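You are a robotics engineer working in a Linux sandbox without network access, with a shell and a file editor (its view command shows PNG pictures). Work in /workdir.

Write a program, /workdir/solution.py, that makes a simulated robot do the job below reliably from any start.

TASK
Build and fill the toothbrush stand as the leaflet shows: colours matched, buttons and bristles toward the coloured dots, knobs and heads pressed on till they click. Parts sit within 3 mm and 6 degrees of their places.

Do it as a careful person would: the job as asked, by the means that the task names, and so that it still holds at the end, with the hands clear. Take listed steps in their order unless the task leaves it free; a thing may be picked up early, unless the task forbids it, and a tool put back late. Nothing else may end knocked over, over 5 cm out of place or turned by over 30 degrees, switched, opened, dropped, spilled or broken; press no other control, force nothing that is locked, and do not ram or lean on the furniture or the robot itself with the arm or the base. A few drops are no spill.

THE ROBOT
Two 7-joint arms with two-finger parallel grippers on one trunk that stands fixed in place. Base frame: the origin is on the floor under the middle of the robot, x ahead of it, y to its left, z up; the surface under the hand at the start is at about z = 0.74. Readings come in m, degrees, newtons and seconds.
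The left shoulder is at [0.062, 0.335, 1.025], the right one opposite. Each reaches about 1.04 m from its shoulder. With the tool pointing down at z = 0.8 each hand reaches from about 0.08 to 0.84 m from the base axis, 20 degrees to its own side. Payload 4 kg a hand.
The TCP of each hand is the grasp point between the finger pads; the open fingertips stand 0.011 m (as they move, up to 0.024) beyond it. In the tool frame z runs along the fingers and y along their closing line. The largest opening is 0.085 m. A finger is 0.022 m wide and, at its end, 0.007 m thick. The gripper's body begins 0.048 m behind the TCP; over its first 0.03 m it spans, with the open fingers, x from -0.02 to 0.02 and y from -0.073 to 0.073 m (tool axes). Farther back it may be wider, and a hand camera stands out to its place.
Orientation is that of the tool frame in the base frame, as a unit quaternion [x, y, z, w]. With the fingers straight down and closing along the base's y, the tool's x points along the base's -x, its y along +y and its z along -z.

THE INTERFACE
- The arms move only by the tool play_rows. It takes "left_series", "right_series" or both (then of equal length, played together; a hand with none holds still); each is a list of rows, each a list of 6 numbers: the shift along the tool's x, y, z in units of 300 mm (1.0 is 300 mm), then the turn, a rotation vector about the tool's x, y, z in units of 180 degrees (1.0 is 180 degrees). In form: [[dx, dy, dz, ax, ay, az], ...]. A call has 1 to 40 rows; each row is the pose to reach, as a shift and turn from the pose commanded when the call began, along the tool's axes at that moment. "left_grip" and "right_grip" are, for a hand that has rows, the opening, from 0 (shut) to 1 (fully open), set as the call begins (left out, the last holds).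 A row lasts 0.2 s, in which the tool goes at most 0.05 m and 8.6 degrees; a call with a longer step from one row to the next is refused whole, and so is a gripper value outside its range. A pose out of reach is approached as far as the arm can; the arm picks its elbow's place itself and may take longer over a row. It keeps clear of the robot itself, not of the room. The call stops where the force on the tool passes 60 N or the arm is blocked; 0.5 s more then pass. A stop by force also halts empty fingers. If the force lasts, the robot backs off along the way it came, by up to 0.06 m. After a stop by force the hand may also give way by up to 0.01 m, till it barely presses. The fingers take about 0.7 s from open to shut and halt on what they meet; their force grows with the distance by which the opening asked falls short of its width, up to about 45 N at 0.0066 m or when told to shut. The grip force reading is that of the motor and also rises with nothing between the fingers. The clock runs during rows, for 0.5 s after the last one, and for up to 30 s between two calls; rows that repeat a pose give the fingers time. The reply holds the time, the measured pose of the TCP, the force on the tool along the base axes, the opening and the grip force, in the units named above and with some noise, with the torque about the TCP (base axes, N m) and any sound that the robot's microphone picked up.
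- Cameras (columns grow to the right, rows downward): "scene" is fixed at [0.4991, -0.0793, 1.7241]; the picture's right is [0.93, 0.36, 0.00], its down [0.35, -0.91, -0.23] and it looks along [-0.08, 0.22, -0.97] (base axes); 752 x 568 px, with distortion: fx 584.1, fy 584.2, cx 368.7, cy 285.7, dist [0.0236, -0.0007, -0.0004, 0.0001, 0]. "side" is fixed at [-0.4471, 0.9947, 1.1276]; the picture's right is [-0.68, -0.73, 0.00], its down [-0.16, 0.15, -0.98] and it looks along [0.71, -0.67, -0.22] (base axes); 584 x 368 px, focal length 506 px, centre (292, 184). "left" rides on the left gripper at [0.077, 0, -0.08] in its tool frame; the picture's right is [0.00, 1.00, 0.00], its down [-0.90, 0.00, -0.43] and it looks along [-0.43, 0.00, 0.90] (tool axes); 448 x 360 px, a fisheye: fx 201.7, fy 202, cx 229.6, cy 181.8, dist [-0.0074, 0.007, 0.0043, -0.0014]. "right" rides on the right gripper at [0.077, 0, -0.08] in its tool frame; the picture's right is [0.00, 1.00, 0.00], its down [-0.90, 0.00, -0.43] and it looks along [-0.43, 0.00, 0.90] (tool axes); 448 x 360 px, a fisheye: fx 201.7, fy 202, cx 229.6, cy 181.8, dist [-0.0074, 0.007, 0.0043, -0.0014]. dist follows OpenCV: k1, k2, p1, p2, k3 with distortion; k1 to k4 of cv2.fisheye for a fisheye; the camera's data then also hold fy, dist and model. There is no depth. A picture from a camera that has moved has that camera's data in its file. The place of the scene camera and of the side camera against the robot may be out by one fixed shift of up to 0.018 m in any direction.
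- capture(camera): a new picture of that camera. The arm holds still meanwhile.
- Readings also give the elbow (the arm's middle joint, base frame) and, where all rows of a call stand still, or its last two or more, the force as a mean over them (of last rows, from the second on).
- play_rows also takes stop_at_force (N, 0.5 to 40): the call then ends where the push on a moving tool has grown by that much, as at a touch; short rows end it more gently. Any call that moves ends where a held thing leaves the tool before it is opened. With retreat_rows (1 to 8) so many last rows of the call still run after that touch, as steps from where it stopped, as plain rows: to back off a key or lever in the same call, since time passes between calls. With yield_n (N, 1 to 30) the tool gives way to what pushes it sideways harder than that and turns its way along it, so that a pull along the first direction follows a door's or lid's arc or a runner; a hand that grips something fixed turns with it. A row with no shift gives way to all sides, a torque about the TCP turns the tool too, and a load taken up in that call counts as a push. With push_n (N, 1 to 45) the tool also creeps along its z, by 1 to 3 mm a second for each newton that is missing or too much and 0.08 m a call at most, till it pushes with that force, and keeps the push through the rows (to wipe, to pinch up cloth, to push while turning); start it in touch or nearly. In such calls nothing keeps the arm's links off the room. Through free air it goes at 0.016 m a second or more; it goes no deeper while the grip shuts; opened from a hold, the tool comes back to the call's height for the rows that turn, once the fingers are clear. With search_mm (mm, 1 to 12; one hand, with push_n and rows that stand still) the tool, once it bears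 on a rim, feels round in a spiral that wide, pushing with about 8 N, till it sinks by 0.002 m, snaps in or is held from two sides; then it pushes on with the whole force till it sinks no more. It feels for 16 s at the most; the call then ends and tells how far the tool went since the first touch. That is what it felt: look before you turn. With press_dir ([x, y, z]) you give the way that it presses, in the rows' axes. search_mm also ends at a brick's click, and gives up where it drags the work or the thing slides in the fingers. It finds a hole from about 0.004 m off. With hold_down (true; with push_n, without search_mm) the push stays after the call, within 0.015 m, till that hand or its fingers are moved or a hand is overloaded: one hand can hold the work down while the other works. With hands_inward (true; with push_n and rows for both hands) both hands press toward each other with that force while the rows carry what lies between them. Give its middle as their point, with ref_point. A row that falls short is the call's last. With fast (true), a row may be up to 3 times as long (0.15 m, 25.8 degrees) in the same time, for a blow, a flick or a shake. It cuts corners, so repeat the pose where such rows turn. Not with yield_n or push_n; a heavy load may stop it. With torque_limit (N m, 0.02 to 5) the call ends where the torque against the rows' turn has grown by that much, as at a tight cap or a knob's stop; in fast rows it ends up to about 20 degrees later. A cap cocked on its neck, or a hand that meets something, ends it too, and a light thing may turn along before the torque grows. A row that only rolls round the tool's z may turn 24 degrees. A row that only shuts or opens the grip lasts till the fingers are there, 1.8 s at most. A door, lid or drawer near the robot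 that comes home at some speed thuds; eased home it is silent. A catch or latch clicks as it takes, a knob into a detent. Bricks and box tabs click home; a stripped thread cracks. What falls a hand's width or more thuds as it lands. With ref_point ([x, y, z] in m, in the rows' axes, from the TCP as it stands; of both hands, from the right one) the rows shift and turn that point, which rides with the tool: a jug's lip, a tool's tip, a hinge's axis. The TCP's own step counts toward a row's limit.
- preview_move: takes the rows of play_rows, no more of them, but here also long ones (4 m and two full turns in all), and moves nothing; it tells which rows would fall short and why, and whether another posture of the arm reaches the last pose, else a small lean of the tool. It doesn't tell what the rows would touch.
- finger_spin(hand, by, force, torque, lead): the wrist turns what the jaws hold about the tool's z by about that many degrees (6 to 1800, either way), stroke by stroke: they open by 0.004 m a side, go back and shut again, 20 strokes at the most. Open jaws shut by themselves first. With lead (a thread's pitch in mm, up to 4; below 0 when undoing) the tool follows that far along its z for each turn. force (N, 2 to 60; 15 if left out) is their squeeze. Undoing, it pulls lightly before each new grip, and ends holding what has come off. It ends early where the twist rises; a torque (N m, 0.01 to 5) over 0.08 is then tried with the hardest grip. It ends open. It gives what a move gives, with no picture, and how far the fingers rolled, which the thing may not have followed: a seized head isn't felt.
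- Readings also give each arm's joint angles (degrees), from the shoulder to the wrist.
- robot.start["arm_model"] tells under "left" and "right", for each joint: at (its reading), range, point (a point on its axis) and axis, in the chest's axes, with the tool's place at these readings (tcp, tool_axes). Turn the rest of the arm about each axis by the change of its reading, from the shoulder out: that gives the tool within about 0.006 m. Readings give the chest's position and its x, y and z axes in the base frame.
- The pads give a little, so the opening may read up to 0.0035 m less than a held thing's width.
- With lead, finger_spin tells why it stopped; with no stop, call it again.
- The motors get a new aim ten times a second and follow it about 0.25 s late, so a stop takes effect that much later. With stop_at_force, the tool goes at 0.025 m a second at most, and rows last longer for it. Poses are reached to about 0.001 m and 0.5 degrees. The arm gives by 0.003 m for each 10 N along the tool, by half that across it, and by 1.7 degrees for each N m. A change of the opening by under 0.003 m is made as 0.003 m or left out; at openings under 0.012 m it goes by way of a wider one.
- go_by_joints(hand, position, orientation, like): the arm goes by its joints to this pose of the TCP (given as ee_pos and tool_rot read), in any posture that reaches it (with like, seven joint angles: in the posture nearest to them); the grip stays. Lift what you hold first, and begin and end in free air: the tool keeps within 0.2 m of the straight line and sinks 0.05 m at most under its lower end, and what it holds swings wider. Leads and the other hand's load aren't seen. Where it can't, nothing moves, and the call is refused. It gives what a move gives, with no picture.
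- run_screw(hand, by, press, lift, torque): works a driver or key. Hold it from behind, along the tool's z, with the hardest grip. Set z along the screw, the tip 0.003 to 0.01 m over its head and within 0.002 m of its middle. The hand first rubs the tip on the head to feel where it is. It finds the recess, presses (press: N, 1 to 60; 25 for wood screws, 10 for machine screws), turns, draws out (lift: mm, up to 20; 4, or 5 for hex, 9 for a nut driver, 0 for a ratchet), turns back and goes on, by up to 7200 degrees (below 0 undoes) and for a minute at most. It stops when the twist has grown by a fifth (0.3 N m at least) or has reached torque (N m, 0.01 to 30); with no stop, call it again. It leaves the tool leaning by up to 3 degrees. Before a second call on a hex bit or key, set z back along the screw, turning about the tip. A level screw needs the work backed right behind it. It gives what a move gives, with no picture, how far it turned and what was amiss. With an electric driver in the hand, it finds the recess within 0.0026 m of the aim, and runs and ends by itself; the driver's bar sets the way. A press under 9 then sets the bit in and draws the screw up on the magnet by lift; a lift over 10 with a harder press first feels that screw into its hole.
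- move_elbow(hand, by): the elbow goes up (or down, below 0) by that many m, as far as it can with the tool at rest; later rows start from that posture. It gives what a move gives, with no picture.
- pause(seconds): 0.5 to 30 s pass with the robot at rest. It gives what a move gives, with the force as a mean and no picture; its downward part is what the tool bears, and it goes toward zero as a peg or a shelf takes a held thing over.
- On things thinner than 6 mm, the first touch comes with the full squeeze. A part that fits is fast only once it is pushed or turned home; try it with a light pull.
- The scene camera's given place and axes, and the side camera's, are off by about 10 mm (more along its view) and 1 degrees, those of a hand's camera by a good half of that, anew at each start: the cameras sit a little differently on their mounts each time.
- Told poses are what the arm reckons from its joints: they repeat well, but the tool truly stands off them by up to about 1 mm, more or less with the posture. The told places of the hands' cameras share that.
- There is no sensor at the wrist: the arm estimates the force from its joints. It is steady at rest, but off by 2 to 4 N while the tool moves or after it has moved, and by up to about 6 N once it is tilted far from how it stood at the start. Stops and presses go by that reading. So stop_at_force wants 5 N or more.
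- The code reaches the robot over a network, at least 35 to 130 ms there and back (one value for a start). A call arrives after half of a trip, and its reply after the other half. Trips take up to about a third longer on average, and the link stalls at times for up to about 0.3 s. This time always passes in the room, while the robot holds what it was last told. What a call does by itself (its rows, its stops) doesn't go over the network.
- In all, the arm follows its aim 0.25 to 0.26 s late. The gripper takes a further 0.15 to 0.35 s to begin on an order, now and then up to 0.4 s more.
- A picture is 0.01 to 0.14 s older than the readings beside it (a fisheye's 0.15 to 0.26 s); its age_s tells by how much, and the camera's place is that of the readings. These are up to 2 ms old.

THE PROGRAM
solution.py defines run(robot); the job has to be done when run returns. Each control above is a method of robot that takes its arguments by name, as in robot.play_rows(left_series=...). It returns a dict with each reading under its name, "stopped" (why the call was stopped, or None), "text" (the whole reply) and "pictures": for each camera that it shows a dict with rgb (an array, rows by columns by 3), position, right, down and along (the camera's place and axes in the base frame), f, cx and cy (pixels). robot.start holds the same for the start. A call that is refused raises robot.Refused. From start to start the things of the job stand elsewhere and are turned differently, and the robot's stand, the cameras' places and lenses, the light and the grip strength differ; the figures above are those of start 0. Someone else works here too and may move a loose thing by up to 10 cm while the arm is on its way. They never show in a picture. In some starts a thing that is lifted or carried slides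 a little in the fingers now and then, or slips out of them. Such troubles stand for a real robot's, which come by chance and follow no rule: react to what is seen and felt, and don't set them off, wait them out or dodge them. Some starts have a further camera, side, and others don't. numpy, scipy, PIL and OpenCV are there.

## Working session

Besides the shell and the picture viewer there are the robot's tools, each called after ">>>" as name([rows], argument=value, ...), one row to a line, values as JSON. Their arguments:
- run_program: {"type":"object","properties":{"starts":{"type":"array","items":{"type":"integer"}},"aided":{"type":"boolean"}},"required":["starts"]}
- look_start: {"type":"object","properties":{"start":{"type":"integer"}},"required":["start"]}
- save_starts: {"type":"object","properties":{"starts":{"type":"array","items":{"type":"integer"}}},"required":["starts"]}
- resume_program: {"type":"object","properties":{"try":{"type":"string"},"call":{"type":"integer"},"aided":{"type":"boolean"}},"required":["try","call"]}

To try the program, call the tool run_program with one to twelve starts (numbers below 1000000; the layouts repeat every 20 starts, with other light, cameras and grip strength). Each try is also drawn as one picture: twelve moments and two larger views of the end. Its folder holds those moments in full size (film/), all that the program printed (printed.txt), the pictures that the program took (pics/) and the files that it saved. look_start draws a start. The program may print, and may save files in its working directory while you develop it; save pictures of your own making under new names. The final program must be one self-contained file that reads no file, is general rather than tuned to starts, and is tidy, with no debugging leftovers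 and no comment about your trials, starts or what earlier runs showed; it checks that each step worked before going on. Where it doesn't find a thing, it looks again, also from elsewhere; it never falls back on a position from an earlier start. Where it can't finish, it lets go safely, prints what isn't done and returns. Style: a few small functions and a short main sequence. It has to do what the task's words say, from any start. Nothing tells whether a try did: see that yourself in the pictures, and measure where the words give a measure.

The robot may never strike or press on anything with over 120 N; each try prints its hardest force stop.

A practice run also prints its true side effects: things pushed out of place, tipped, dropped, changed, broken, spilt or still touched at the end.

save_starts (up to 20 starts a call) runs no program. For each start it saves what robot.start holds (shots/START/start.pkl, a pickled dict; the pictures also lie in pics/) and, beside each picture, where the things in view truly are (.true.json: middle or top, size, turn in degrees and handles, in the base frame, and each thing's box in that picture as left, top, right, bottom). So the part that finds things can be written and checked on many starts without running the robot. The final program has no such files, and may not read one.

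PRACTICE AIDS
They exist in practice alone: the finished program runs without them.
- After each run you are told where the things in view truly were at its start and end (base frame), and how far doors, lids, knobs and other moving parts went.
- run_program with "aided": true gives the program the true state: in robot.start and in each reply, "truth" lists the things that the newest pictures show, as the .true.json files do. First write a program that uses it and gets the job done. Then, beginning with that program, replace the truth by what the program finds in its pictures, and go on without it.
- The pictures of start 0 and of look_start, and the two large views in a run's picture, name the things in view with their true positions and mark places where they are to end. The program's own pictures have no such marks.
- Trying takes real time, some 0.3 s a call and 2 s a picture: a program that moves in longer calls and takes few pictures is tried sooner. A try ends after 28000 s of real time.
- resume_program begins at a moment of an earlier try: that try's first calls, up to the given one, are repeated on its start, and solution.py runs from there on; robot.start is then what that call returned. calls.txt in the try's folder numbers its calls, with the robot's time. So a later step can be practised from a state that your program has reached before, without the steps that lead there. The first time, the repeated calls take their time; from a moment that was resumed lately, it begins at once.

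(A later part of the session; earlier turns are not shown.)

```bash
cd /workdir && cat src/c_base.py src/d_parts.py
```

```text
# ------------------------------------------------------------------ the base and the leaflet
# The base's frame, in mm: origin in the middle of its top, x toward the back, y along it.

BASE_HEIGHT = 0.018
STATIONS = (-78, -26, 26, 78)
POST_SITES = (128, -128)
FRONT_X, DOT_X, BACK_X = -30.6, 8, 36
FRONT_POCKETS = {"beaker": (85, 26.25), "timer": (-80, 15.9), "tube": (0, 15.1)}
BASE_TOP = grid([0, 0, 0], (66, 148), 10) * MM
DOTS = np.array([[DOT_X, y, 0, 0, 0, 0] for y in STATIONS])
BASE_MARKS = np.vstack([ring(5.6, 0.9, (DOT_X, y), count=16) for y in STATIONS]
                       + [ring(radius, 0, (FRONT_X, y)) for y, radius in FRONT_POCKETS.values()]
                       + [rectangle(66.5, 149, 0, 10) + [0.6, 0, 0, 0, 0, 0]]
                       + [ring(19.9, 0, (BACK_X, y)) for y in STATIONS])


def row_pose(dots):
    """A pose in the middle of a row of dots, with its y along them and toward the left."""
    along = np.linalg.svd(dots - dots.mean(0))[2][0]
    return upright(dots.mean(0), wrap(bearing(along) - 90, 180))


def dot_rows(view, middle, half, step):
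    """What may be the row of four dots in the wood, as one picture shows it; the likeliest first."""
    def misfit(row):
        dots = spots[row]
        ideal = apply(row_pose(dots), np.outer(STATIONS, [0, MM, 0]))
        return norm(dots - ideal, axis=1).max() + 0.012 * (1 - scores[row].min())

    spots = grid([*middle[:2], TABLE + BASE_HEIGHT], half, step)
    scores = rate([view], disc_probes("wood", 9, 0, 0, 6) + disc_probes("wood", 18, 2, 0, 6), spots)
    holes = sorted(peaks(spots, scores, 14, 0.02), key=lambda k: spots[k, 1])
    rows = sorted(map(list, itertools.combinations(holes, 4)), key=misfit)
    return [spots[row] for row in rows[:4] if misfit(row) < 0.013]


def base_in(view, middle):
    """The base's rough pose, where a picture shows its dots and its edges round that spot; else None."""
    for dots in dot_rows(view, middle, (0.25, 0.35), 0.003):
        base = row_pose(dots) @ upright([-DOT_X * MM, 0, 0])
        if fit_pose([view], lambda eye: BASE_MARKS, base, (3, 3, 4, 0.5, 0.5, 2))[1] > 0.5:
            return base
    return None


def read_stations(views, base):
    """Each colour's place along the base."""
    dots = apply(base, DOTS[:, :3] * MM)
    scores = {colour: rate(views, disc_probes(colour, 2, 9, 0), dots) for colour in COLOURS}
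    order = max(itertools.permutations(COLOURS), key=lambda order: sum(scores[c][k] for k, c in enumerate(order)))
    return dict(zip(order, STATIONS))


def calibrate(views, base):
    """Solve the camera's mount and the base's pose from several pictures of the bare base; None if they disagree."""
    def model(view, x, outline):
        view.remount(x[:6])
        return posed(outline, upright(x[6:9], x[9]))

    def misses(x):
        return np.ravel([view.project(model(view, x, DOTS)[0]) - pixels for view, pixels in seen])

    seen = [(view, view.project(dots)) for view in views for dots in dot_rows(view, spot_of(base), (0.07, 0.12), 0.001)[:1]]
    if len(seen) < 4:
        return None
    guess = np.r_[np.zeros(6), spot_of(base), yaw_of(base)]
    spread = np.array([0.005] * 3 + [0.6] * 3 + [0.01, 0.01, 0.005, 2])
    x = least_squares(lambda x: np.r_[misses(x), (x - guess) / spread], guess, loss="soft_l1", x_scale=spread).x
    x, support = fit_edges([view for view, _ in seen], lambda view, x: model(view, x, BASE_MARKS), x, spread)
    for view in views:
        view.remount(x[:6])
    return (x[:6], upright(x[6:9], x[9])) if support > 0.5 else None


def on_leaflet(share, y):
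    """The point of the leaning leaflet at that share of its height, in mm from the middle of its foot."""
    return 159 * share, y, 6 + 256 * share


def find_leaflet(views, base):
    """The pose of the leaflet's foot, or None where none stands behind the base."""
    probes = [("white", on_leaflet(0.05, y), (-16, y, 0)) for y in np.linspace(-190, 190, 6)]
    probes += [("white", on_leaflet(share, 198 * side), on_leaflet(share, 226 * side))
               for share in (0.1, 0.3, 0.5, 0.7) for side in (-1, 1)]
    spots = grid([*spot_of(base)[:2] + [0.27, 0], TABLE], (0.15, 0.35), 0.01)
    poses = best_poses(views, probes, spots, [upright(yaw=yaw) for yaw in range(-40, 41, 4)], False)
    edges = np.vstack([line(on_leaflet(0, -210), on_leaflet(0, 210), 16)]
                      + [line(on_leaflet(0, y), on_leaflet(0.7, y)) for y in (-210, 210)])
    return fit_pose(views, lambda eye: edges, poses[0], (8, 8, 1, 1, 2, 3), reaches=(6, 3))[0] if poses else None


# ------------------------------------------------------------------ the parts
# Each in its own frame, in mm: origin in the middle of its foot, z up, its face toward -x.
#
# steps: its bulk as (radius, height) pairs. rest, rack: the heights of its foot and of its rack at the start.
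# pinch, depth: the pads take it at that height, so far beyond the TCP. width: between the pads.
# grips: the hand's yaws that suit it. period: the turn after which it is as good as before.
# seat: the height of its foot over the base's top. lead: how far above the seat it first meets the stand.
# slack: so near to its seat it is surely on its way in.

Kind = namedtuple("Kind", "steps rest rack pinch depth width grips period seat lead slack")
ANY = range(-180, 180, 15)
KINDS = {
    "cup": Kind([(19, 22)], 0, 0, 17.5, 19, 38, ANY, 15, -10, 10, 5),
    "post": Kind([(14, 82), (6, 104)], 4, 14, 67, 9, 22, (-180, -90, 0, 90), 90, -10, 10, 5),
    "rail": Kind([(147, 10)], 0, 0, 7, 19, 44, (-90, 90), 180, 72, 22, 5),
    "knob": Kind([(13, 21)], 0, 0, 13, 18, 26, ANY, 15, 82, 12, 7),
    "handle": Kind([(13, 118), (11, 133), (8, 141), (2, 158)], 4, 34, 106, 16, 26, range(-40, 41, 10), 360, -5.5, 88, 5),
    "head": Kind([(10, 75)], 9, 8, 68, 4, 13.5, (0, 180), 360, 134.5, 18, 11),
    "beaker": Kind([(28, 72)], 0, 0, 70, 8, 55, ANY, 15, -10, 10, 5),
    "timer": Kind([(15, 80)], 0, 0, 74, -4, 30, ANY, 15, -10, 10, 5),
    "tube": Kind([(20, 110)], 0, 0, 105, -7, 35, (0, 180), 360, -10, 10, 5),
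}
TIGHT_GRIPS = {"handle": (-150, -120, -90, -65, 65, 90, 120, 150, 180), "head": (-90, 90)}  # for lack of room
LEANS, FALLEN_LEANS = range(-40, 41, 8), (-158, -135, -115, -95, -85, -65, -45, 45, 65, 85, 95, 115, 135, 158, 180)

# The cones that it is made of, the main one first: a colour (None for its own), and the radius and height at each end.
PROFILES = {
    "cup": [(None, 18.3, 0, 19, 22)],
    "post": [("wood", 11, 12, 11, 82), ("wood", 6, 84, 6, 104)],
    "rail": [("wood", 5, 0, 5, 10)],
    "knob": [("pale", 13, 0, 13, 19)],
    "handle": [(None, 12.7, 14, 11.7, 132), (None, 12.4, 0, 12.4, 7), ("pale", 10.6, 132, 8, 140), ("pale", 2.2, 145, 2.2, 157)],
    "head": [(None, 7, 0, 3.3, 50), ("pale", 6.5, 60, 6.5, 73)],
    "beaker": [("pale", 24.9, 0, 27.5, 72)],
    "timer": [("yellow", 14.8, 0, 14.8, 12), ("yellow", 14.8, 68, 14.8, 80)],
    "tube": [("teal", 13.6, 0, 13.6, 19), ("pale", 17, 65, 20.3, 110)],
}


class Part:
    def __init__(self, name, colour=None):
        self.name, self.colour, self.kind = name, colour, KINDS[name]
        self.length, self.opening = self.kind.steps[-1][1], (self.kind.width + (12 if self.kind.rack else 18)) * MM
        self.pose = self.site = self.hold = None  # hold: its pose in the frame of the hand that has it
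        self.placed, self.loose, self.tried = False, name in ("knob", "head"), []

    def __str__(self):
        return f"{self.colour} {self.name}" if self.colour else self.name

    def grip(self, yaw=0, lean=0, height=None):
        """The hand's pose in its frame when it takes it at that height. A head is thicker toward its bristles."""
        middle = np.array([-2.8 * (self.name == "head" and yaw % 180 == 90), 0, height or self.kind.pinch]) * MM
        return hand_pose([*middle, yaw, lean, 0]) @ upright([0, 0, -self.kind.depth * MM])

    def grips(self, fallen):
        """Its grips as (yaw, lean, height). Leaning past a right angle, the hand takes the foot; square to it, any spot."""
        if not fallen:
            return list(itertools.product((*self.kind.grips, *TIGHT_GRIPS.get(self.name, ())), LEANS, [self.kind.pinch]))
        ends = [(lean, self.kind.pinch if abs(lean) < 90 else self.length - self.kind.pinch) for lean in FALLEN_LEANS]
        sides = itertools.product((-110, -90, -70, 70, 90, 110), np.linspace(0.2, 0.8, self.length // 25 + 1) * self.length)
        return [(yaw, *grip) for grip in (*ends, *sides) for yaw in ANY]

    def bulk(self, pose=None):
        """Points on its upper surface and round its foot."""
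        pose = self.pose if pose is None else pose
        if self.name == "rail":
            return apply(pose, grid([0, 0, 10], (22, 145), 10) * MM)
        steps = [(self.kind.steps[0][0], 0), *self.kind.steps]
        return posed(np.vstack([ring(r * share, h, count=int(4 + r * share)) for r, h in steps for share in (0.4, 1)]), pose)[0]

    def probes(self):
        colour = self.colour
        return {
            "cup": rod_probes(colour, 14, 24, 3, 19) + end_probes(colour, 14, 24, 22) + end_probes(colour, -14, -24, 0),
            "post": rod_probes("wood", 5, 18, 62, 78) + rod_probes("wood", 0, 13, 100) + end_probes("wood", 0, 12, 102),
            "rail": ([("wood", (16 * side, y, 10), (30 * side, y, 10)) for y in (-135, -52, 52, 135) for side in (-1, 1)]
                     + [("wood", (x, 139 * side, 10), (x, 153 * side, 10)) for x in (-12, 12) for side in (-1, 1)]
                     + [("wood", (0, y + 26 * np.sign(y), 10), (0, y, 10)) for y in STATIONS]),
            "knob": disc_probes("white", 8, 19, 18) + disc_probes("white", 0, 19, 20, 4),
            "handle": (rod_probes(colour, 7, 18, 45, 65, 85, 105) + rod_probes("white", 5, 14, 137)
                       + [(colour, (-12, y, 124), (0, y, 140)) for y in (-3, 3)]),
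            "head": rod_probes(colour, 1, 10, 5, 14, 24) + end_probes(colour, -2, -11, 0) + rod_probes("white", 2, 14, 70),
            "beaker": disc_probes("white", 26, 32, 72, 10) + disc_probes("white", 26, 20, 72, 10),
            "timer": disc_probes("yellow", 10, 21, 80) + end_probes("yellow", -10, -20, 2),
            "tube": (rod_probes("teal", 8, 19, 8, 30) + end_probes("teal", -9, -19, 1) + rod_probes("white", 0, 27, 70, 95)
                     + [("red", (-13, y, 18), (-9, y, 60)) for y in (-4, 4)]),
        }[self.name]

    def likeness(self, view, poses):
        """How well the picture shows its colours at each of these poses."""
        return contrast(view, self.probes(), poses, self.name != "rail")[0]

    def body(self, eye):
        """The outline that does not depend on the way it faces."""
        return np.vstack({
            "cup": lambda: [ring(19, 22), ring(15.6, 22), arc(eye, 18.3, 0)],
            "post": lambda: [ring(4.6, 104, count=12), flanks(eye, (6, 88), (6, 102))],
            "rail": lambda: [ring(14, 10, (0, y), count=16) for y in STATIONS] + [rectangle(22, 145, 10, 10)],
            "knob": lambda: [arc(eye, 13, 0), arc(eye, -11.3, 19, 10), flanks(eye, (13.2, 0), (13.2, 15))],
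            "handle": lambda: [flanks(eye, (12.4, 40), (12.5, 80), (12.75, 105), (10.6, 132)), arc(eye, 10.6, 132),
                               arc(eye, -8, 140), flanks(eye, (2.2, 145), (2.2, 157)), arc(eye, -2.2, 157.3, 3)],
            "head": lambda: [flanks(eye, (6.8, 2), (6, 20), (3.4, 45)), arc(eye, 6.8, 0)],
            "beaker": lambda: [ring(27.5, 72), ring(24.3, 72), arc(eye, 24.9, 0), flanks(eye, (24.9, 0), (27, 60))],
            "timer": lambda: [ring(14.8, 80), arc(eye, 14.8, 68), arc(eye, 14.8, 12.5), arc(eye, 14.8, 0)],
            "tube": lambda: [arc(eye, 13.6, 0, 14), arc(eye, 13.6, 19), flanks(eye, (13.6, 0), (13.6, 16))],
        }[self.name]())

    def marks(self, eye):
        """The rest of the outline, as far as it is seen from eye: what tells the way it faces, and a held foot."""
        far = -np.sign(eye[0])
        rows = [np.empty((0, 6))]
        if self.name == "post":
            rows += [rectangle(10.5, 10.5, 82, 4)]
            for side in (upright(yaw=yaw) for yaw in range(0, 360, 90)):
                if apply(inv(side), eye)[0] > 14:
                    edges = [line((10.5, y, 12), (10.5, y, 82), 5) for y in (-10.5, 10.5)]
                    edges += [line((10.5, y - 1, 12), (10.5, y + 1, 12), 2) for y in (-8.7, 8.7)]
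                    edges += [line((7, -6, 0), (7, 6, 0), 6)] * (self.hold is not None)
                    rows += [np.vstack(edges) @ np.kron(np.eye(2), side[:3, :3].T)]
        if self.name == "handle" and abs(wrap(bearing(eye) - 180)) < 65:
            rows += [badge(-12.4, 113.5, 5.2, count=12)]
        if self.name == "handle" and self.hold is not None:
            rows += [arc(eye, 12.4, 6.5), arc(eye, 12.4, 13.8), flanks(eye, (12.3, 16), (12.4, 40))]
        if self.name == "head":
            rows += [badge(-11.3, 66.3, 6.5, 90 * -far, 150, 5), badge(4.3, 66.3, 6.5, 90 * far, 150, 5)]
            lean = unit(eye[1:] - [0, 66.3]) @ [[0, 6.5], [-6.5, 0]]
            rows += [line((-11.3, y, 66.3 + z), (4.3, y, 66.3 + z), 5) for y, z in (lean, -lean)]
        if self.name == "tube":
            rows += [line((1.4 * far, -22, 113), (1.4 * far, 22, 113), 12)]
            rows += [line((0, 20.3 * side, 104), (0, 18.5 * side, 78), 4) for side in (-1, 1)]
        return np.vstack(rows)

    def outline(self, eye):
        return np.vstack([self.body(eye), self.marks(eye)])

    def stance(self, tilt, heading=0):
        """Its pose when it rests with that tilt on a level surface, with the middle of its main cone over the origin."""
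        _, radius, low, _, high = PROFILES[self.name][0]
        height = {0: (low + high) / 2, 90: radius, 180: self.length - (low + high) / 2}[tilt]
        return rigid(height * MM * UP, Rotation.from_euler("ZY", [heading, tilt], degrees=True)) @ upright(-(low + high) / 2 * MM * UP)

    def pivot(self, pose):
        """A level frame in its middle, with x along it if it lies."""
        return upright(apply(pose, self.length / 2 * MM * UP), bearing(pose[:3, 2 * (tilt_of(pose) == 90)]))

    def fallen_probes(self, tilt):
        """Wood may lie on wood, so edges count too."""
        if self.name == "rail":
            return self.probes() + [("edge", (x, y, 10), (0, y + 26 * np.sign(y), 10)) for y in STATIONS for x in (-22, -14, 14, 22)]
        if self.name == "post":
            return (rod_probes("wood", 7, 20, 25, 65) + rod_probes("wood", 2, 13, 97) + [("wood", (0, 0, 5), (0, 0, -10))]
                    + [("edge", (-11, y, h), (-11, 0, h)) for y in (-11, 11) for h in (20, 38, 56, 74)]
                    + [("edge", (-11, y, end), (-11, y, h)) for y in (-5, 5) for end, h in ((12, 22), (82, 72))])
        probes = []
        for colour, r0, h0, r1, h1 in PROFILES[self.name]:
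            colour = colour or self.colour
            if tilt == 180:
                return disc_probes(colour, 0.7 * r0, r0 + 6, 0) + disc_probes(colour, 9, 0, 0) * (self.name == "knob")
            for radius, height in np.linspace((r0, h0 + 3), (r1, h1 - 3), 2 + (h1 - h0) // 30):
                probes += rod_probes(colour, max(radius - 3, radius / 2), radius + 4, height)
            probes += [(colour, (0, 0, h0 + 4), (0, 0, h0 - 4 - r0 / 2)), (colour, (0, 0, h1 - 4), (0, 0, h1 + 4 + r1 / 2))]
        return probes

    def fallen_outline(self, eye):
        if self.name == "rail":
            return self.body(eye)
        rows = []
        if self.name == "post":
            faces = ((-11, -11, 11, 12, 82), (-8, -8, 8, 0, 12))
            rows += [line((x, y0, h), (x, y1, h), 4) for x, y0, y1, h0, h1 in faces for h in (h0, h1)[:1 + (h0 > 0)]]
            rows += [line((x, y, h0), (x, y, h1), 2 + h0 // 2) for x, y0, y1, h0, h1 in faces for y in (y0, y1)]
        for _, r0, h0, r1, h1 in PROFILES[self.name][self.name == "post":]:
            if self.length < 30 and eye[2] < -np.hypot(*eye[:2]):
                return np.vstack([ring(r0, h0), arc(eye, r1, h1)] + [ring(6, 0)] * (self.name == "knob"))
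            rows += [arc(eye, r0, h0, 5), arc(eye, r1, h1, 5), flanks(eye, *np.linspace((r0, h0), (r1, h1), 2 + (h1 - h0) // 30))]
        return np.vstack(rows)


def face(views, part, pose):
    """The pose turned to where the part's marks best fit the pictures."""
    turns = [pose @ upright(yaw=yaw) for yaw in range(0, part.kind.period, 4)]
    if part.name == "handle":
        button = [(part.colour, plain, (-12.4, 0, 113.5)) for plain in ((-11.2, 0, 125), (-12.5, 0, 94))]
        signs = [sum(contrast(view, button, turned[None])[0][0] - 0.2 for view in views
                     if abs(wrap(bearing(spot_of(pose) - view.eye) - yaw_of(turned))) < 60) for turned in turns]
        merits = sum(np.roll(signs, k) * (1 - abs(k) / 10) for k in range(-5, 6))
    else:
        merits = [sum(agreement(view, part.marks(apply(inv(turned), view.eye) / MM), turned[None])[0] for view in views)
                  for turned in turns]
    pose = turns[np.argmax(merits)]
    if part.name == "tube":
        view = max(views, key=lambda v: abs(unit(apply(inv(pose), v.eye))[0]) / norm(v.eye - spot_of(pose)))
        if (apply(inv(pose), view.eye)[0] < 0) != shows_label(view, pose):
            pose = pose @ upright(yaw=180)
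    return pose


def shows_label(view, pose):
    """Whether the side of the tube that is toward the camera bears print."""
    side = np.sign(apply(inv(pose), view.eye)[0])
    patch = np.array([[(side * (110 - h) / 6, y, h) for y in range(-9, 10)] for h in range(64, 92, 2)]) * MM
    light = sample(view.rgb[..., 0], view.project(apply(pose, patch))).mean(1)
    return np.ptp(light - np.linspace(light[0], light[-1], len(light))) > 0.12 * light.max()


def standing(views, part, spots, believed=None, rise=0.1):
    """Where the part may stand at these spots, or about rise mm higher or lower, as (merit, pose) pairs."""
    stances = [STANDING]
    if part.name == "rail":
        spots = spots[rate(views, disc_probes("wood", 6, 45, 10), spots) > 0.15]
        stances = [upright(yaw=yaw) for yaw in range(-90, 90, 3)]
    for guess in best_poses(views, part.probes(), spots, stances, part.name != "rail") + ([] if believed is None else [believed]):
        scores = [part.likeness(view, guess[None])[0] for view in views]
        best = [views[k] for k in np.argsort(scores)[-3:]]
        pose, support = fit_pose(best, part.body, guess, (3, 3, rise, 0.05, 0.05, 3 if part.name == "rail" else 0.01))
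        for _ in range(2 * (part.name in ("post", "handle", "head", "tube"))):
            pose, support = fit_pose(best, part.outline, face(best, part, pose), (2, 2, rise, 0.05, 0.05, 5))
        if support > 0.55 and max(scores) > 0.1:
            yield support + 0.5 * np.mean(np.sort(scores)[-3:]) - 10 * abs(pose[2, 3] - guess[2, 3]), pose


def fallen_guesses(views, part, spots):
    """Rough poses in which the part may lie, lean or stand upside down at these spots."""
    colour, radius = PROFILES[part.name][0][:2]
    spots = spots[rate(views, disc_probes(colour or part.colour, 0, 90 if colour == "wood" else radius + 12, radius), spots) > 0.2]
    choices = [(0, range(-90, 90, 3))] if part.name == "rail" else [(90, range(first, first + 90, 5)) for first in range(0, 360, 90)]
    for tilt, headings in choices + [(180, [0])] * (part.name in ("cup", "knob")):
        probes = part.fallen_probes(tilt)
        for guess in best_poses(views, probes, spots, [part.stance(tilt, heading) for heading in headings], colour != "wood"):
            for steps in np.outer([1, 0.4], range(-2, 3)):
                poses, _ = variants(guess, part.pivot(guess), 5 * steps, 3 * steps, 6 * steps, [0] if tilt == 90 else 5 * steps,
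                                    12 * steps, [0] if tilt == 180 else 3 * steps)
                guess = poses[rate(views, probes, ORIGIN, poses, colour != "wood").argmax()]
            yield guess


def fallen(views, part, guesses):
    """Those of the guesses that the pictures bear out, as (merit, pose) pairs; in doubt a part is taken to stand."""
    for guess in guesses:
        free = 4 if len(views) > 1 else 0.3
        spread = 3, 3, free, 0.05 if tilt_of(guess) == 90 else free, free, 4
        pose, support = fit_pose(views, part.fallen_outline, guess, spread, part.pivot(guess))
        score = rate(views, part.fallen_probes(tilt_of(guess)), ORIGIN, pose, part.name not in ("post", "rail"))[0]
        if support > 0.5 and score > 0.35:
            yield support + 0.5 * score - 0.05, pose


def likeliest(choices):
    return max(choices, key=lambda choice: choice[0], default=(0, None))[1]
```

```bash
cd /workdir && cat src/e_arm.py
```

```text
# ------------------------------------------------------------------ the arms
# An aim is the TCP's place and its yaw, lean and roll from pointing straight down.

DOWN = Rotation.from_quat([0, 1, 0, 0])
PARK_JOINTS = [-12.5, 2, 0, 94.5, 0, 83.5, 122.5]
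JOINT_GIVE = np.array([1.13e-3, 1.13e-3, 1.13e-3, 1.7e-3, 0, 0, 0])  # rad for each N m
UPPER_ARM, FOREARM, WRIST_BEND = 0.421, 0.315, 115
SPANS = (0.245, 0.728)  # from the shoulder to the wrist
ERROR_MOST = np.array([0.008, 0.008, 0.008, 1, 1, 1])
LOOSE_TOP, HIGH = TABLE + 0.115, TABLE + 0.32


def hand_pose(aim):
    return rigid(aim[:3], Rotation.from_euler("ZYX", aim[3:], degrees=True) * DOWN)


def wrist_of(hand):
    return spot_of(hand) - 0.309 * hand[:3, 2]


def headroom(spots, tops, hang, reach=0.1):
    """For each spot the TCP's height at which the hand, and what hangs from it, clear everything."""
    away = np.maximum(norm(spots[:, None, :2] - tops[:, :2], axis=2) - reach, 0)
    return np.maximum((tops[:, 2] - 2 * away).max(1), LOOSE_TOP) + 0.015 + hang


def clearance(hand, opening, points):
    """The least distance between the hand's bulk and the points."""
    x0, x1, _, y1, z0, z1 = hand_boxes(opening).T
    x, y, z = apply(inv(hand), points).T[..., None] / MM
    outside = np.maximum([np.maximum(x0 - x, x - x1), abs(y) - y1, np.maximum(z0 - z, z - z1)], 0)
    return norm(outside, axis=0).min(initial=100) * MM


class Arm:
    def __init__(self, robot, side):
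        self.robot, self.side, self.sign = robot, side, 1 if side == "left" else -1
        self.shoulder = np.array([0.06, 0.33 * self.sign, 1.025])
        self.home = np.array([0.38, 0.4 * self.sign, 1.1, 70 * self.sign, 0, 0])
        self.reply, self.aim, self.calls = robot.start, self.home, 0
        self.aim = self.aim_for(self.pose())
        self.mount, self.gains, self.clicked, self.border = np.zeros(6), None, False, np.inf

    def reading(self, name):
        return self.reply[f"{self.side}_{name}"]

    def pose(self):
        return rigid(self.reading("ee_pos"), Rotation.from_quat(self.reading("tool_rot")))

    def holds(self):
        return self.reading("width") > 0.006 and self.reading("grasp_force") > 4

    def aim_for(self, hand):
        """The aim for a pose, with the yaw that lies within the wrist's range."""
        angles = (Rotation.from_matrix(hand[:3, :3]) * DOWN).as_euler("ZYX", degrees=True)
        middle = 0.9 * (bearing(wrist_of(hand) - self.shoulder) + 180 * self.sign) + 0.1 * self.aim[3]
        return np.r_[spot_of(hand), middle + wrap(angles[0] - middle), angles[1:]]

    def leeway(self, hand):
        """About how far the hand can go from this pose: toward the shoulder, away from it and to the arm's own side."""
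        wrist = wrist_of(hand) - self.shoulder
        span = norm(wrist)
        slope = np.arcsin(wrist[2] / span) - np.arccos(np.clip((span ** 2 + FOREARM ** 2 - UPPER_ARM ** 2) / (2 * span * FOREARM), -1, 1))
        bend = np.degrees(np.arccos((np.cos(slope) * unit(wrist * [1, 1, 0]) + np.sin(slope) * UP) @ hand[:3, 2]))
        return min(span - SPANS[0], 0.003 * (bend - 10)), min(SPANS[1] - span, 0.003 * (WRIST_BEND - bend)), self.border - self.sign * wrist_of(hand)[1]

    def within_reach(self, aim):
        """The aim, shifted and turned as far as it takes for the arm to get there with ease."""
        aim = np.array(aim, float)
        for _ in range(3):
            away = (wrist_of(hand_pose(aim)) - self.shoulder)[:2]
            outward, inward, across = np.maximum(0.015 - np.array(self.leeway(hand_pose(aim))), 0)
            aim[:2] += unit(away) * (outward - inward) - [0, self.sign * across]
            aim[3] = np.clip(aim[3], *(bearing(away) + 180 * self.sign + np.array([-165, 165])))
        return aim

    def error(self):
        error = self.aim_for(self.pose()) - self.aim
        return np.r_[error[:3], wrap(error[3:])]

    def order(self, control, **arguments):
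        try:
            return getattr(self.robot, control)(**arguments)
        except self.robot.Refused as refusal:
            raise Trouble(f"{control} is refused: {refusal}") from refusal

    def play(self, waypoints, opening=None, **options):
        """Go through the waypoints. Rows count from the commanded pose, so its estimate is kept up to date."""
        aims = []
        for a, b in zip([self.aim, *waypoints], waypoints):
            count = int(max(norm(b[:3] - a[:3]) / 0.04, norm(b[3:] - a[3:]) / 7.5)) + 1
            aims += list(np.linspace(a, b, count + 1)[1:])
        if opening is not None:
            options[f"{self.side}_grip"] = min(1.0, opening / 0.085)
        for chunk in chunks(aims, 22):
            steps = [inv(hand_pose(self.aim)) @ hand_pose(aim) for aim in chunk]
            rows = [[*spot_of(step) / 0.3, *Rotation.from_matrix(step[:3, :3]).as_rotvec() / np.pi] for step in steps]
            self.reply, self.aim = self.order("play_rows", **{f"{self.side}_series": rows}, **options), chunk[-1]
            self.clicked |= "snap" in self.reply["text"]
            if self.reply["stopped"] or "out of reach" in self.reply["text"]:
                self.aim, self.calls = self.aim + self.error(), 1
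                if "left the tool" in self.reply["text"] and opening is None:
                    raise Trouble("it slipped out of the fingers")
                return
            if not options:
                self.calls += 1
                self.aim = self.aim + max(0.15, 1 / self.calls) * np.clip(self.error(), -ERROR_MOST, ERROR_MOST)

    def go(self, *waypoints):
        """Move through free air."""
        self.play(waypoints)
        if self.reply["stopped"] or norm(spot_of(self.pose()) - waypoints[-1][:3]) > 0.008:
            raise Trouble(f"the {self.side} hand did not arrive: {self.reply['stopped'] or 'out of reach'}")

    def travel(self, hand, tops, hang=0.026, reach=0.1):
        """Go up, over everything on the way, and down to the pose; the way bends to stay within reach."""
        start, end = self.aim, self.aim_for(hand)
        reach += np.interp(max(abs(start[4]), abs(end[4])), [25, 45], [0, 0.07])
        path = np.linspace(start, end, int(max(norm(end[:2] - start[:2]) / 0.035, abs(end[3] - start[3]) / 30)) + 2)
        for _ in range(5):
            path = np.array([path[0], *map(self.within_reach, path[1:-1]), path[-1]])
            heights = np.maximum(headroom(path, tops, hang, reach), path[:, 2])
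            path[:, 2] = np.minimum(np.maximum.accumulate(heights), np.maximum.accumulate(heights[::-1])[::-1])
        self.go(*path, end)

    def rise(self, height):
        self.play([np.r_[self.aim[:2], max(self.aim[2], height), self.aim[3:]]])

    def feel(self, hand, step=0.005):
        """Go slowly toward the pose until something is touched; returns by how much the hand stays above it."""
        end = self.aim_for(hand)
        self.play(np.linspace(self.aim, end, int(norm(end[:3] - self.aim[:3]) / step) + 2)[1:], stop_at_force=7)
        return self.pose()[2, 3] - hand[2, 3]

    def grip(self, opening):
        self.play([self.aim], opening)

    def give(self):
        """How the TCP shifts and turns for each newton that pushes it up."""
        model = self.robot.start["arm_model"][self.side]
        frame, axes, points = np.eye(4), [], []
        for axis, point, angle in zip(model["axis"], model["point"], np.subtract(self.reading("joint angles"), model["at"])):
            axes.append(frame[:3, :3] @ axis)
            points.append(apply(frame, np.array(point)))
            frame = frame @ nudged(np.eye(4), np.r_[0, 0, 0, np.multiply(axis, angle)], upright(point))
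        jacobian = np.hstack([np.cross(axes, apply(frame, np.array(model["tcp"])) - points), axes]).T
        give = (jacobian * JOINT_GIVE) @ jacobian[2] + [0, 0, 0.3e-3, 0, 0, 0]
        return np.r_[give[:3], np.degrees(give[3:])]

    def press(self, most):
        """Press straight down, harder and harder, until something clicks. The aim leans against the arm's give."""
        start, give = self.pose(), self.give()
        for force in [*range(10, most + 1, 5), 0]:
            if force == 0 or not self.clicked:
                hand = raised(start, self.pose()[2, 3] - start[2, 3])
                self.play([self.aim_for(nudged(hand, -give * force, upright(spot_of(hand))))], stop_at_force=40)

    def park(self):
        """Rise, go to the arm's own side and straighten its posture."""
        self.rise(HIGH)
        orientation = Rotation.from_matrix(hand_pose(self.home)[:3, :3]).as_quat()
        self.reply = self.order("go_by_joints", hand=self.side, position=list(self.home[:3]),
                                orientation=list(orientation), like=PARK_JOINTS)
        self.aim, self.calls = self.home, 3

    def look(self):
        self.reply = self.robot.pause(seconds=0.5)
        picture = self.robot.capture(camera=self.side)["pictures"][self.side]
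        if self.gains is None:
            self.gains = white_balance(picture)
        return View(picture, self.mount, self.gains, self.pose(), self.reading("width"))

    def look_from(self, x, y, z, yaw=0, lean=0):
        """Take a picture from there; the yaw counts toward the arm's own side and grows if the wrist needs it."""
        least = self.sign * bearing([x, y] - self.shoulder[:2]) + 20
        self.play([np.array([x, y, z, self.sign * max(yaw, least), lean, 0])])
        return self.look()

    def strain(self, hand, opening, points, height):
        """How awkward a pose and the rise from it to that height are; infinite where they cannot be done."""
        others = self.sign * hand[1, 3] + 0.24, self.sign * wrist_of(hand)[1] + 0.3, wrist_of(hand)[0] - 0.1  # arm and trunk
        room = min(*self.leeway(hand), *self.leeway(raised(hand, height - hand[2, 3])), *others)
        gap = clearance(hand, opening, points) if room > 0 else 0
        if gap < 0.001:
            return np.inf
        twist = abs(wrap(yaw_of(hand) + 180 - bearing(wrist_of(hand) - self.shoulder)))
        least = np.interp(hand[2, 2], [-0.85, -0.7], [20, 80])
        return 0.02 / min(room + 0.003, 0.08) + 0.02 / min(gap, 0.02) + max(0, least - twist) / 5
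```

```bash
cd /workdir && cat src/g_job.py
```

```text
# ------------------------------------------------------------------ the job

PECKS = np.vstack([np.zeros((2, 3)), ring(1, 0, count=6)[:, :3], ring(2, 0, count=8)[:, :3]])


def relocate(bench, part, arm):
    """Find the part anew from where the hand is: where it was, then nearby, then from other sides."""
    view, spot = arm.look(), spot_of(part.pose)
    if tilt_of(part.pose):
        part.pose = likeliest(fallen([view], part, [part.pose]))
    else:
        part.pose = likeliest(standing([view], part, grid(spot, 0.008, 0.002), part.pose))
        if part.pose is None:
            part.pose = likeliest(standing([view], part, bench.free_spots(part, spot, 0.14)))
    if part.pose is None:
        bench.look_round(part, spot)


def same_place(part, pose):
    change = inv(pose) @ part.pose
    return norm(spot_of(change)) < 0.012 and abs(wrap(yaw_of(change), part.kind.period)) < 15


def approach(bench, part, spare=None):
    """Bring a hand over the part, until a new picture confirms where it is; returns the plan."""
    before = None
    for _ in range(9):
        if part.pose is None:
            bench.seek(part)
        plan = bench.plan(part, part.pose, spare)
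        if plan is None:
            raise Blocked("no hand can take it to its place")
        confirmed = before is not None and plan.arm is bench.active and same_place(part, before)
        if not confirmed:
            bench.call(plan.arm)
        try:
            bench.hover(plan.arm, part.pose @ plan.grip)
        except Trouble:
            part.tried.append(plan)
            raise
        plan.arm.grip(part.opening)
        if confirmed:
            return plan
        before = part.pose
        relocate(bench, part, plan.arm)
    raise Trouble("it is not where the pictures showed it")


def descend(bench, arm, hand):
    """Go straight down to a pose from above it."""
    arm.travel(raised(hand, arm.aim[2] - hand[2, 3]), bench.tops(), 0.02)
    if arm.feel(hand) > 0.003 and arm.feel(hand) > 0.003:
        raise Trouble("something is in the fingers' way")


def take(bench, part, plan):
    """Go down, see that the part is between the fingers and grip it."""
    arm = plan.arm
    descend(bench, arm, part.pose @ plan.grip)
    outline, least, slack = (part.fallen_outline, 0.25, 0.009) if tilt_of(part.pose) else (part.outline, 0.4, 0.003)
    pose, support = fit_pose([arm.look()], outline, part.pose, (1.5, 1.5, 0.1, 0.05, 0.05, 1), upright(spot_of(part.pose)))
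    if support < least:
        raise Trouble("it is not between the fingers")
    arm.grip(0.03 if part.name == "tube" and abs(plan.lean) < 90 else 0)
    if not arm.holds() or abs(arm.reading("width") - part.kind.width * MM) > slack:
        raise Trouble("the fingers missed it")
    part.pose, part.hold, arm.clicked = pose, inv(arm.pose()) @ pose, False
    part.hold[1, 3] = inv(plan.grip)[1, 3]


def seen_in_hand(view, part):
    """The part's pose in the hand's frame, as the picture shows it; it may have slid or tilted between the pads."""
    def colour(poses):
        return (0.5 * (part.colour is not None) + (part.name == "tube")) * part.likeness(view, poses)

    hold, pose = part.hold, view.hand @ part.hold
    pivot = view.hand @ rigid([0, 0, part.kind.depth * MM], Rotation.from_euler("y", np.arctan2(*-hold[[0, 2], 2])))
    tilts = np.arange(-15, 16, 1.5)
    rolls = tilts if part.name == "head" else [0]
    poses, slides = variants(pose, pivot, np.arange(-3, 4, 1.5), [0], np.arange(-3, 22, 1.5), rolls, tilts, [0])
    outline, doubts = part.outline(apply(inv(pose), view.eye) / MM), 0.01 * norm(slides * [3, 1, 1, 1, 1, 1], axis=1)
    merits = np.concatenate([agreement(view, outline, chunk) + colour(chunk) for chunk in chunks(poses)]) - 0.5 * doubts
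    # Each fit has a start, a share of the spread and a doubt that its merit has to outweigh.
    starts = [(pose, 0.25, 0), (pose, 1, 0.02)] + [(poses[k], 1, 0.12 + doubts[k]) for k in peaks(slides, merits, 4, 3)]
    spread = np.array([1, 0.5, 1.5, 1 if part.name == "head" else 0.2, 1, 4 if part.name == "handle" else 0.2])
    fits = [(*fit_pose([view], part.outline, start, share * spread, pivot), doubt) for start, share, doubt in starts]
    pose, support, _ = max(fits, key=lambda fit: fit[1] + colour(fit[0][None]) - fit[2])
    return inv(view.hand) @ pose if support > 0.4 else hold


def carry(bench, part, arm, pose):
    """Bring the held part to a little above a pose and see how it then sits in the hand; returns the picture."""
    arm.travel(raised(pose @ inv(part.hold), (part.kind.lead + 42) * MM), bench.tops(part), norm(spot_of(part.hold)),
               max(0.1, (part.kind.steps[0][0] + 15) * MM))
    view = arm.look()
    if not arm.holds():
        raise Trouble("it slipped out of the fingers")
    part.hold = seen_in_hand(view, part)
    return view


def insert(arm, part, pose, tight=False):
    """Lower the held part to a pose; where it is caught, lift it and try a little aside. Returns whether it got there."""
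    hand, gap = pose @ inv(part.hold), (part.kind.lead + 3) * MM
    for offset in PECKS:
        aside = upright(offset * MM) @ hand
        arm.go(arm.aim_for(raised(aside, gap + 0.004)))
        reached = arm.feel(raised(aside, -0.004), 0.0025) < 0.001
        if tight and reached:
            return False
        if tight:
            arm.press(20)
        gap = arm.pose()[2, 3] - hand[2, 3]
        if gap < part.kind.slack * MM or arm.clicked:
            return True
    return False


def set_down(bench, part, arm, pose):
    """Stand the held part at a pose on the table or in its rack."""
    carry(bench, part, arm, pose)
    insert(arm, part, pose)
    arm.grip(part.opening)
    part.pose = pose


@contextmanager
def holding(bench, part, plan):
    """Take the part; where what is then done with it fails, it is set back or, if it has fallen, looked for."""
    arm = plan.arm
    part.tried.append(plan)
    take(bench, part, plan)
    try:
        yield
    except Trouble:
        if arm.holds():
            set_down(bench, part, arm, part.pose)
        else:
            part.pose = part.hold = None
            bench.look_round(part, arm.aim[:3])
        raise
    finally:
        part.hold = None


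def push_clear(bench, part):
    """Push the part into the open with the shut fingertips, where there is a way, and look for it again."""
    arm, hand, push = bench.way_out(part) or (None, None, 0)
    if arm is not None:
        bench.call(arm)
        bench.hover(arm, hand)
        arm.grip(0)
        descend(bench, arm, hand)
        arm.feel(upright(push) @ hand_pose(arm.aim))
    bench.look_round(part, part.bulk().mean(0) + push)


def make_way(bench, part):
    """Set the part, or else a neighbour that keeps the hands from it, down on a free place; failing that, push it clear."""
    near = [other for other in bench.parts if other.pose is not None and not other.placed
            and norm(spot_of(other.pose) - spot_of(part.pose)) < 0.15 and (other is part or not other.kind.rack)]
    for other in sorted(near, key=lambda other: (other is not part, -other.kind.pinch)):
        place = bench.spare_place(other)
        if place is not None:
            plan, fallen = approach(bench, other, place), tilt_of(other.pose)
            with holding(bench, other, plan):
                set_down(bench, other, plan.arm, place @ upright(yaw=plan.turn))
            if fallen:
                bench.look_round(other, spot_of(place))
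            return
    push_clear(bench, part)


def seen_goal(bench, part, view):
    """The part's place; that of a post or a head is on the socket or the shaft as the picture shows it."""
    goal = bench.goal(part)
    if part.name == "post":
        pose, support = fit_pose([view], lambda eye: rectangle(8.35, 8.35, 10), goal, (1.5, 1.5, 0.02, 0.02, 0.02, 0.02))
        goal = pose if support > 0.6 else goal
    if part.name == "head":
        handle = next(other for other in bench.named("handle") if other.colour == part.colour)
        pose, support = fit_pose([view], handle.body, handle.pose, (0.3, 0.3, 0.1, 1, 1, 0.1))
        goal[:2, 3] = apply(pose if support > 0.4 else handle.pose, 0.15 * UP)[:2]
    return goal


def put(bench, part, plan):
    """Carry the held part to its place and put it in."""
    arm, turn = plan.arm, upright(yaw=plan.turn)
    for _ in range(3):
        view = carry(bench, part, arm, bench.goal(part) @ turn)
        if not bench.follow_base(view, [part.bulk(view.hand @ part.hold)]):
            bench.follow_base(arm.look(), guess=bench.find_base(arm))
            continue
        goal = seen_goal(bench, part, view) @ turn
        if insert(arm, part, goal, part.loose):
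            part.pose = goal
            return
    raise Trouble("it does not go in")


def click(part, plan):
    """Press a part home from above with the shut fingertips."""
    arm, hand = plan.arm, part.pose @ plan.grip
    arm.grip(part.opening)
    arm.rise(arm.aim[2] + 0.045 - part.kind.depth * MM)
    arm.go(arm.aim_for(raised(hand, 0.05 - part.kind.depth * MM)))
    arm.grip(0)
    arm.feel(hand, 0.0025)
    arm.press(55)


def inspect(bench, part, arm):
    """Let go of the part and measure how it stands, a handle from the front; it and its head may lean about its foot."""
    arm.grip(part.opening)
    bench.hover(arm, part.pose @ upright([-0.03, 0, 0]) @ part.grip() if part.name == "handle" else hand_pose(arm.aim))
    view = arm.look()
    bench.follow_base(view, [part.bulk()])
    faced = face([view], part, part.pose) if part.name == "handle" else part.pose
    if abs(wrap(yaw_of(faced) - yaw_of(part.pose))) > 10:
        part.pose = faced
    spread = (0.5, 0.5, 0.1, 1, 1, 4) if part.name in ("handle", "head") else (2, 2, 0.1, 0.05, 0.05, 4 if part.kind.period > 15 else 0.01)
    foot = raised(part.pose, -0.14 * (part.name == "head"))
    part.pose, support = fit_pose([view], part.outline, part.pose, spread, foot)
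    if support < 0.52:
        raise Trouble("it is not seen in its place")


def sits(bench, part):
    """Whether the part is where the leaflet has it; its first tries have to be the more exact."""
    off = inv(bench.goal(part)) @ part.pose
    turn = abs(wrap(yaw_of(off), part.kind.period)) * (part.kind.period > 15)
    return not part.loose and norm(spot_of(off)[:2]) < 0.003 and abs(off[2, 3]) < 0.004 and turn < min(3 + 0.7 * len(part.tried), 5)


def move(bench, part, plan):
    """Take the part and put it in its place."""
    arm = plan.arm
    with holding(bench, part, plan):
        put(bench, part, plan)
    if part.loose and not arm.clicked:
        click(part, plan)
    part.loose &= not arm.clicked
    part.placed = arm.clicked


def let_go(arm, part):
    """Open the hand and withdraw it; what it still holds is first lowered until it stands."""
    if arm.holds():
        hand = hand_pose(arm.aim)
        arm.feel(raised(hand, TABLE + (part.kind.pinch + part.kind.depth - 10) * MM - hand[2, 3]))
    arm.grip(max(part.opening, arm.reading("width") + 0.012))
    arm.park()


def install(bench, part):
    """Bring a part to its place, starting afresh where a step fails."""
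    for _ in range(12):
        try:
            try:
                plan = approach(bench, part)
            except Blocked:
                make_way(bench, part)
                continue
            if not sits(bench, part):
                move(bench, part, plan)
            inspect(bench, part, plan.arm)
            part.placed |= sits(bench, part)
        except Trouble as trouble:
            print(f"{part}: {trouble}")
            let_go(bench.active, part)
        if part.placed:
            return
    raise Trouble(f"the {part} does not get to its place")


def run(robot):
    bench = Bench(robot)
    try:
        bench.survey()
        for part in bench.parts:
            install(bench, part)
    except Trouble as trouble:
        print(f"Stopped: {trouble}. Not done: {', '.join(str(part) for part in bench.parts if not part.placed)}")
    bench.active.rise(HIGH)
```

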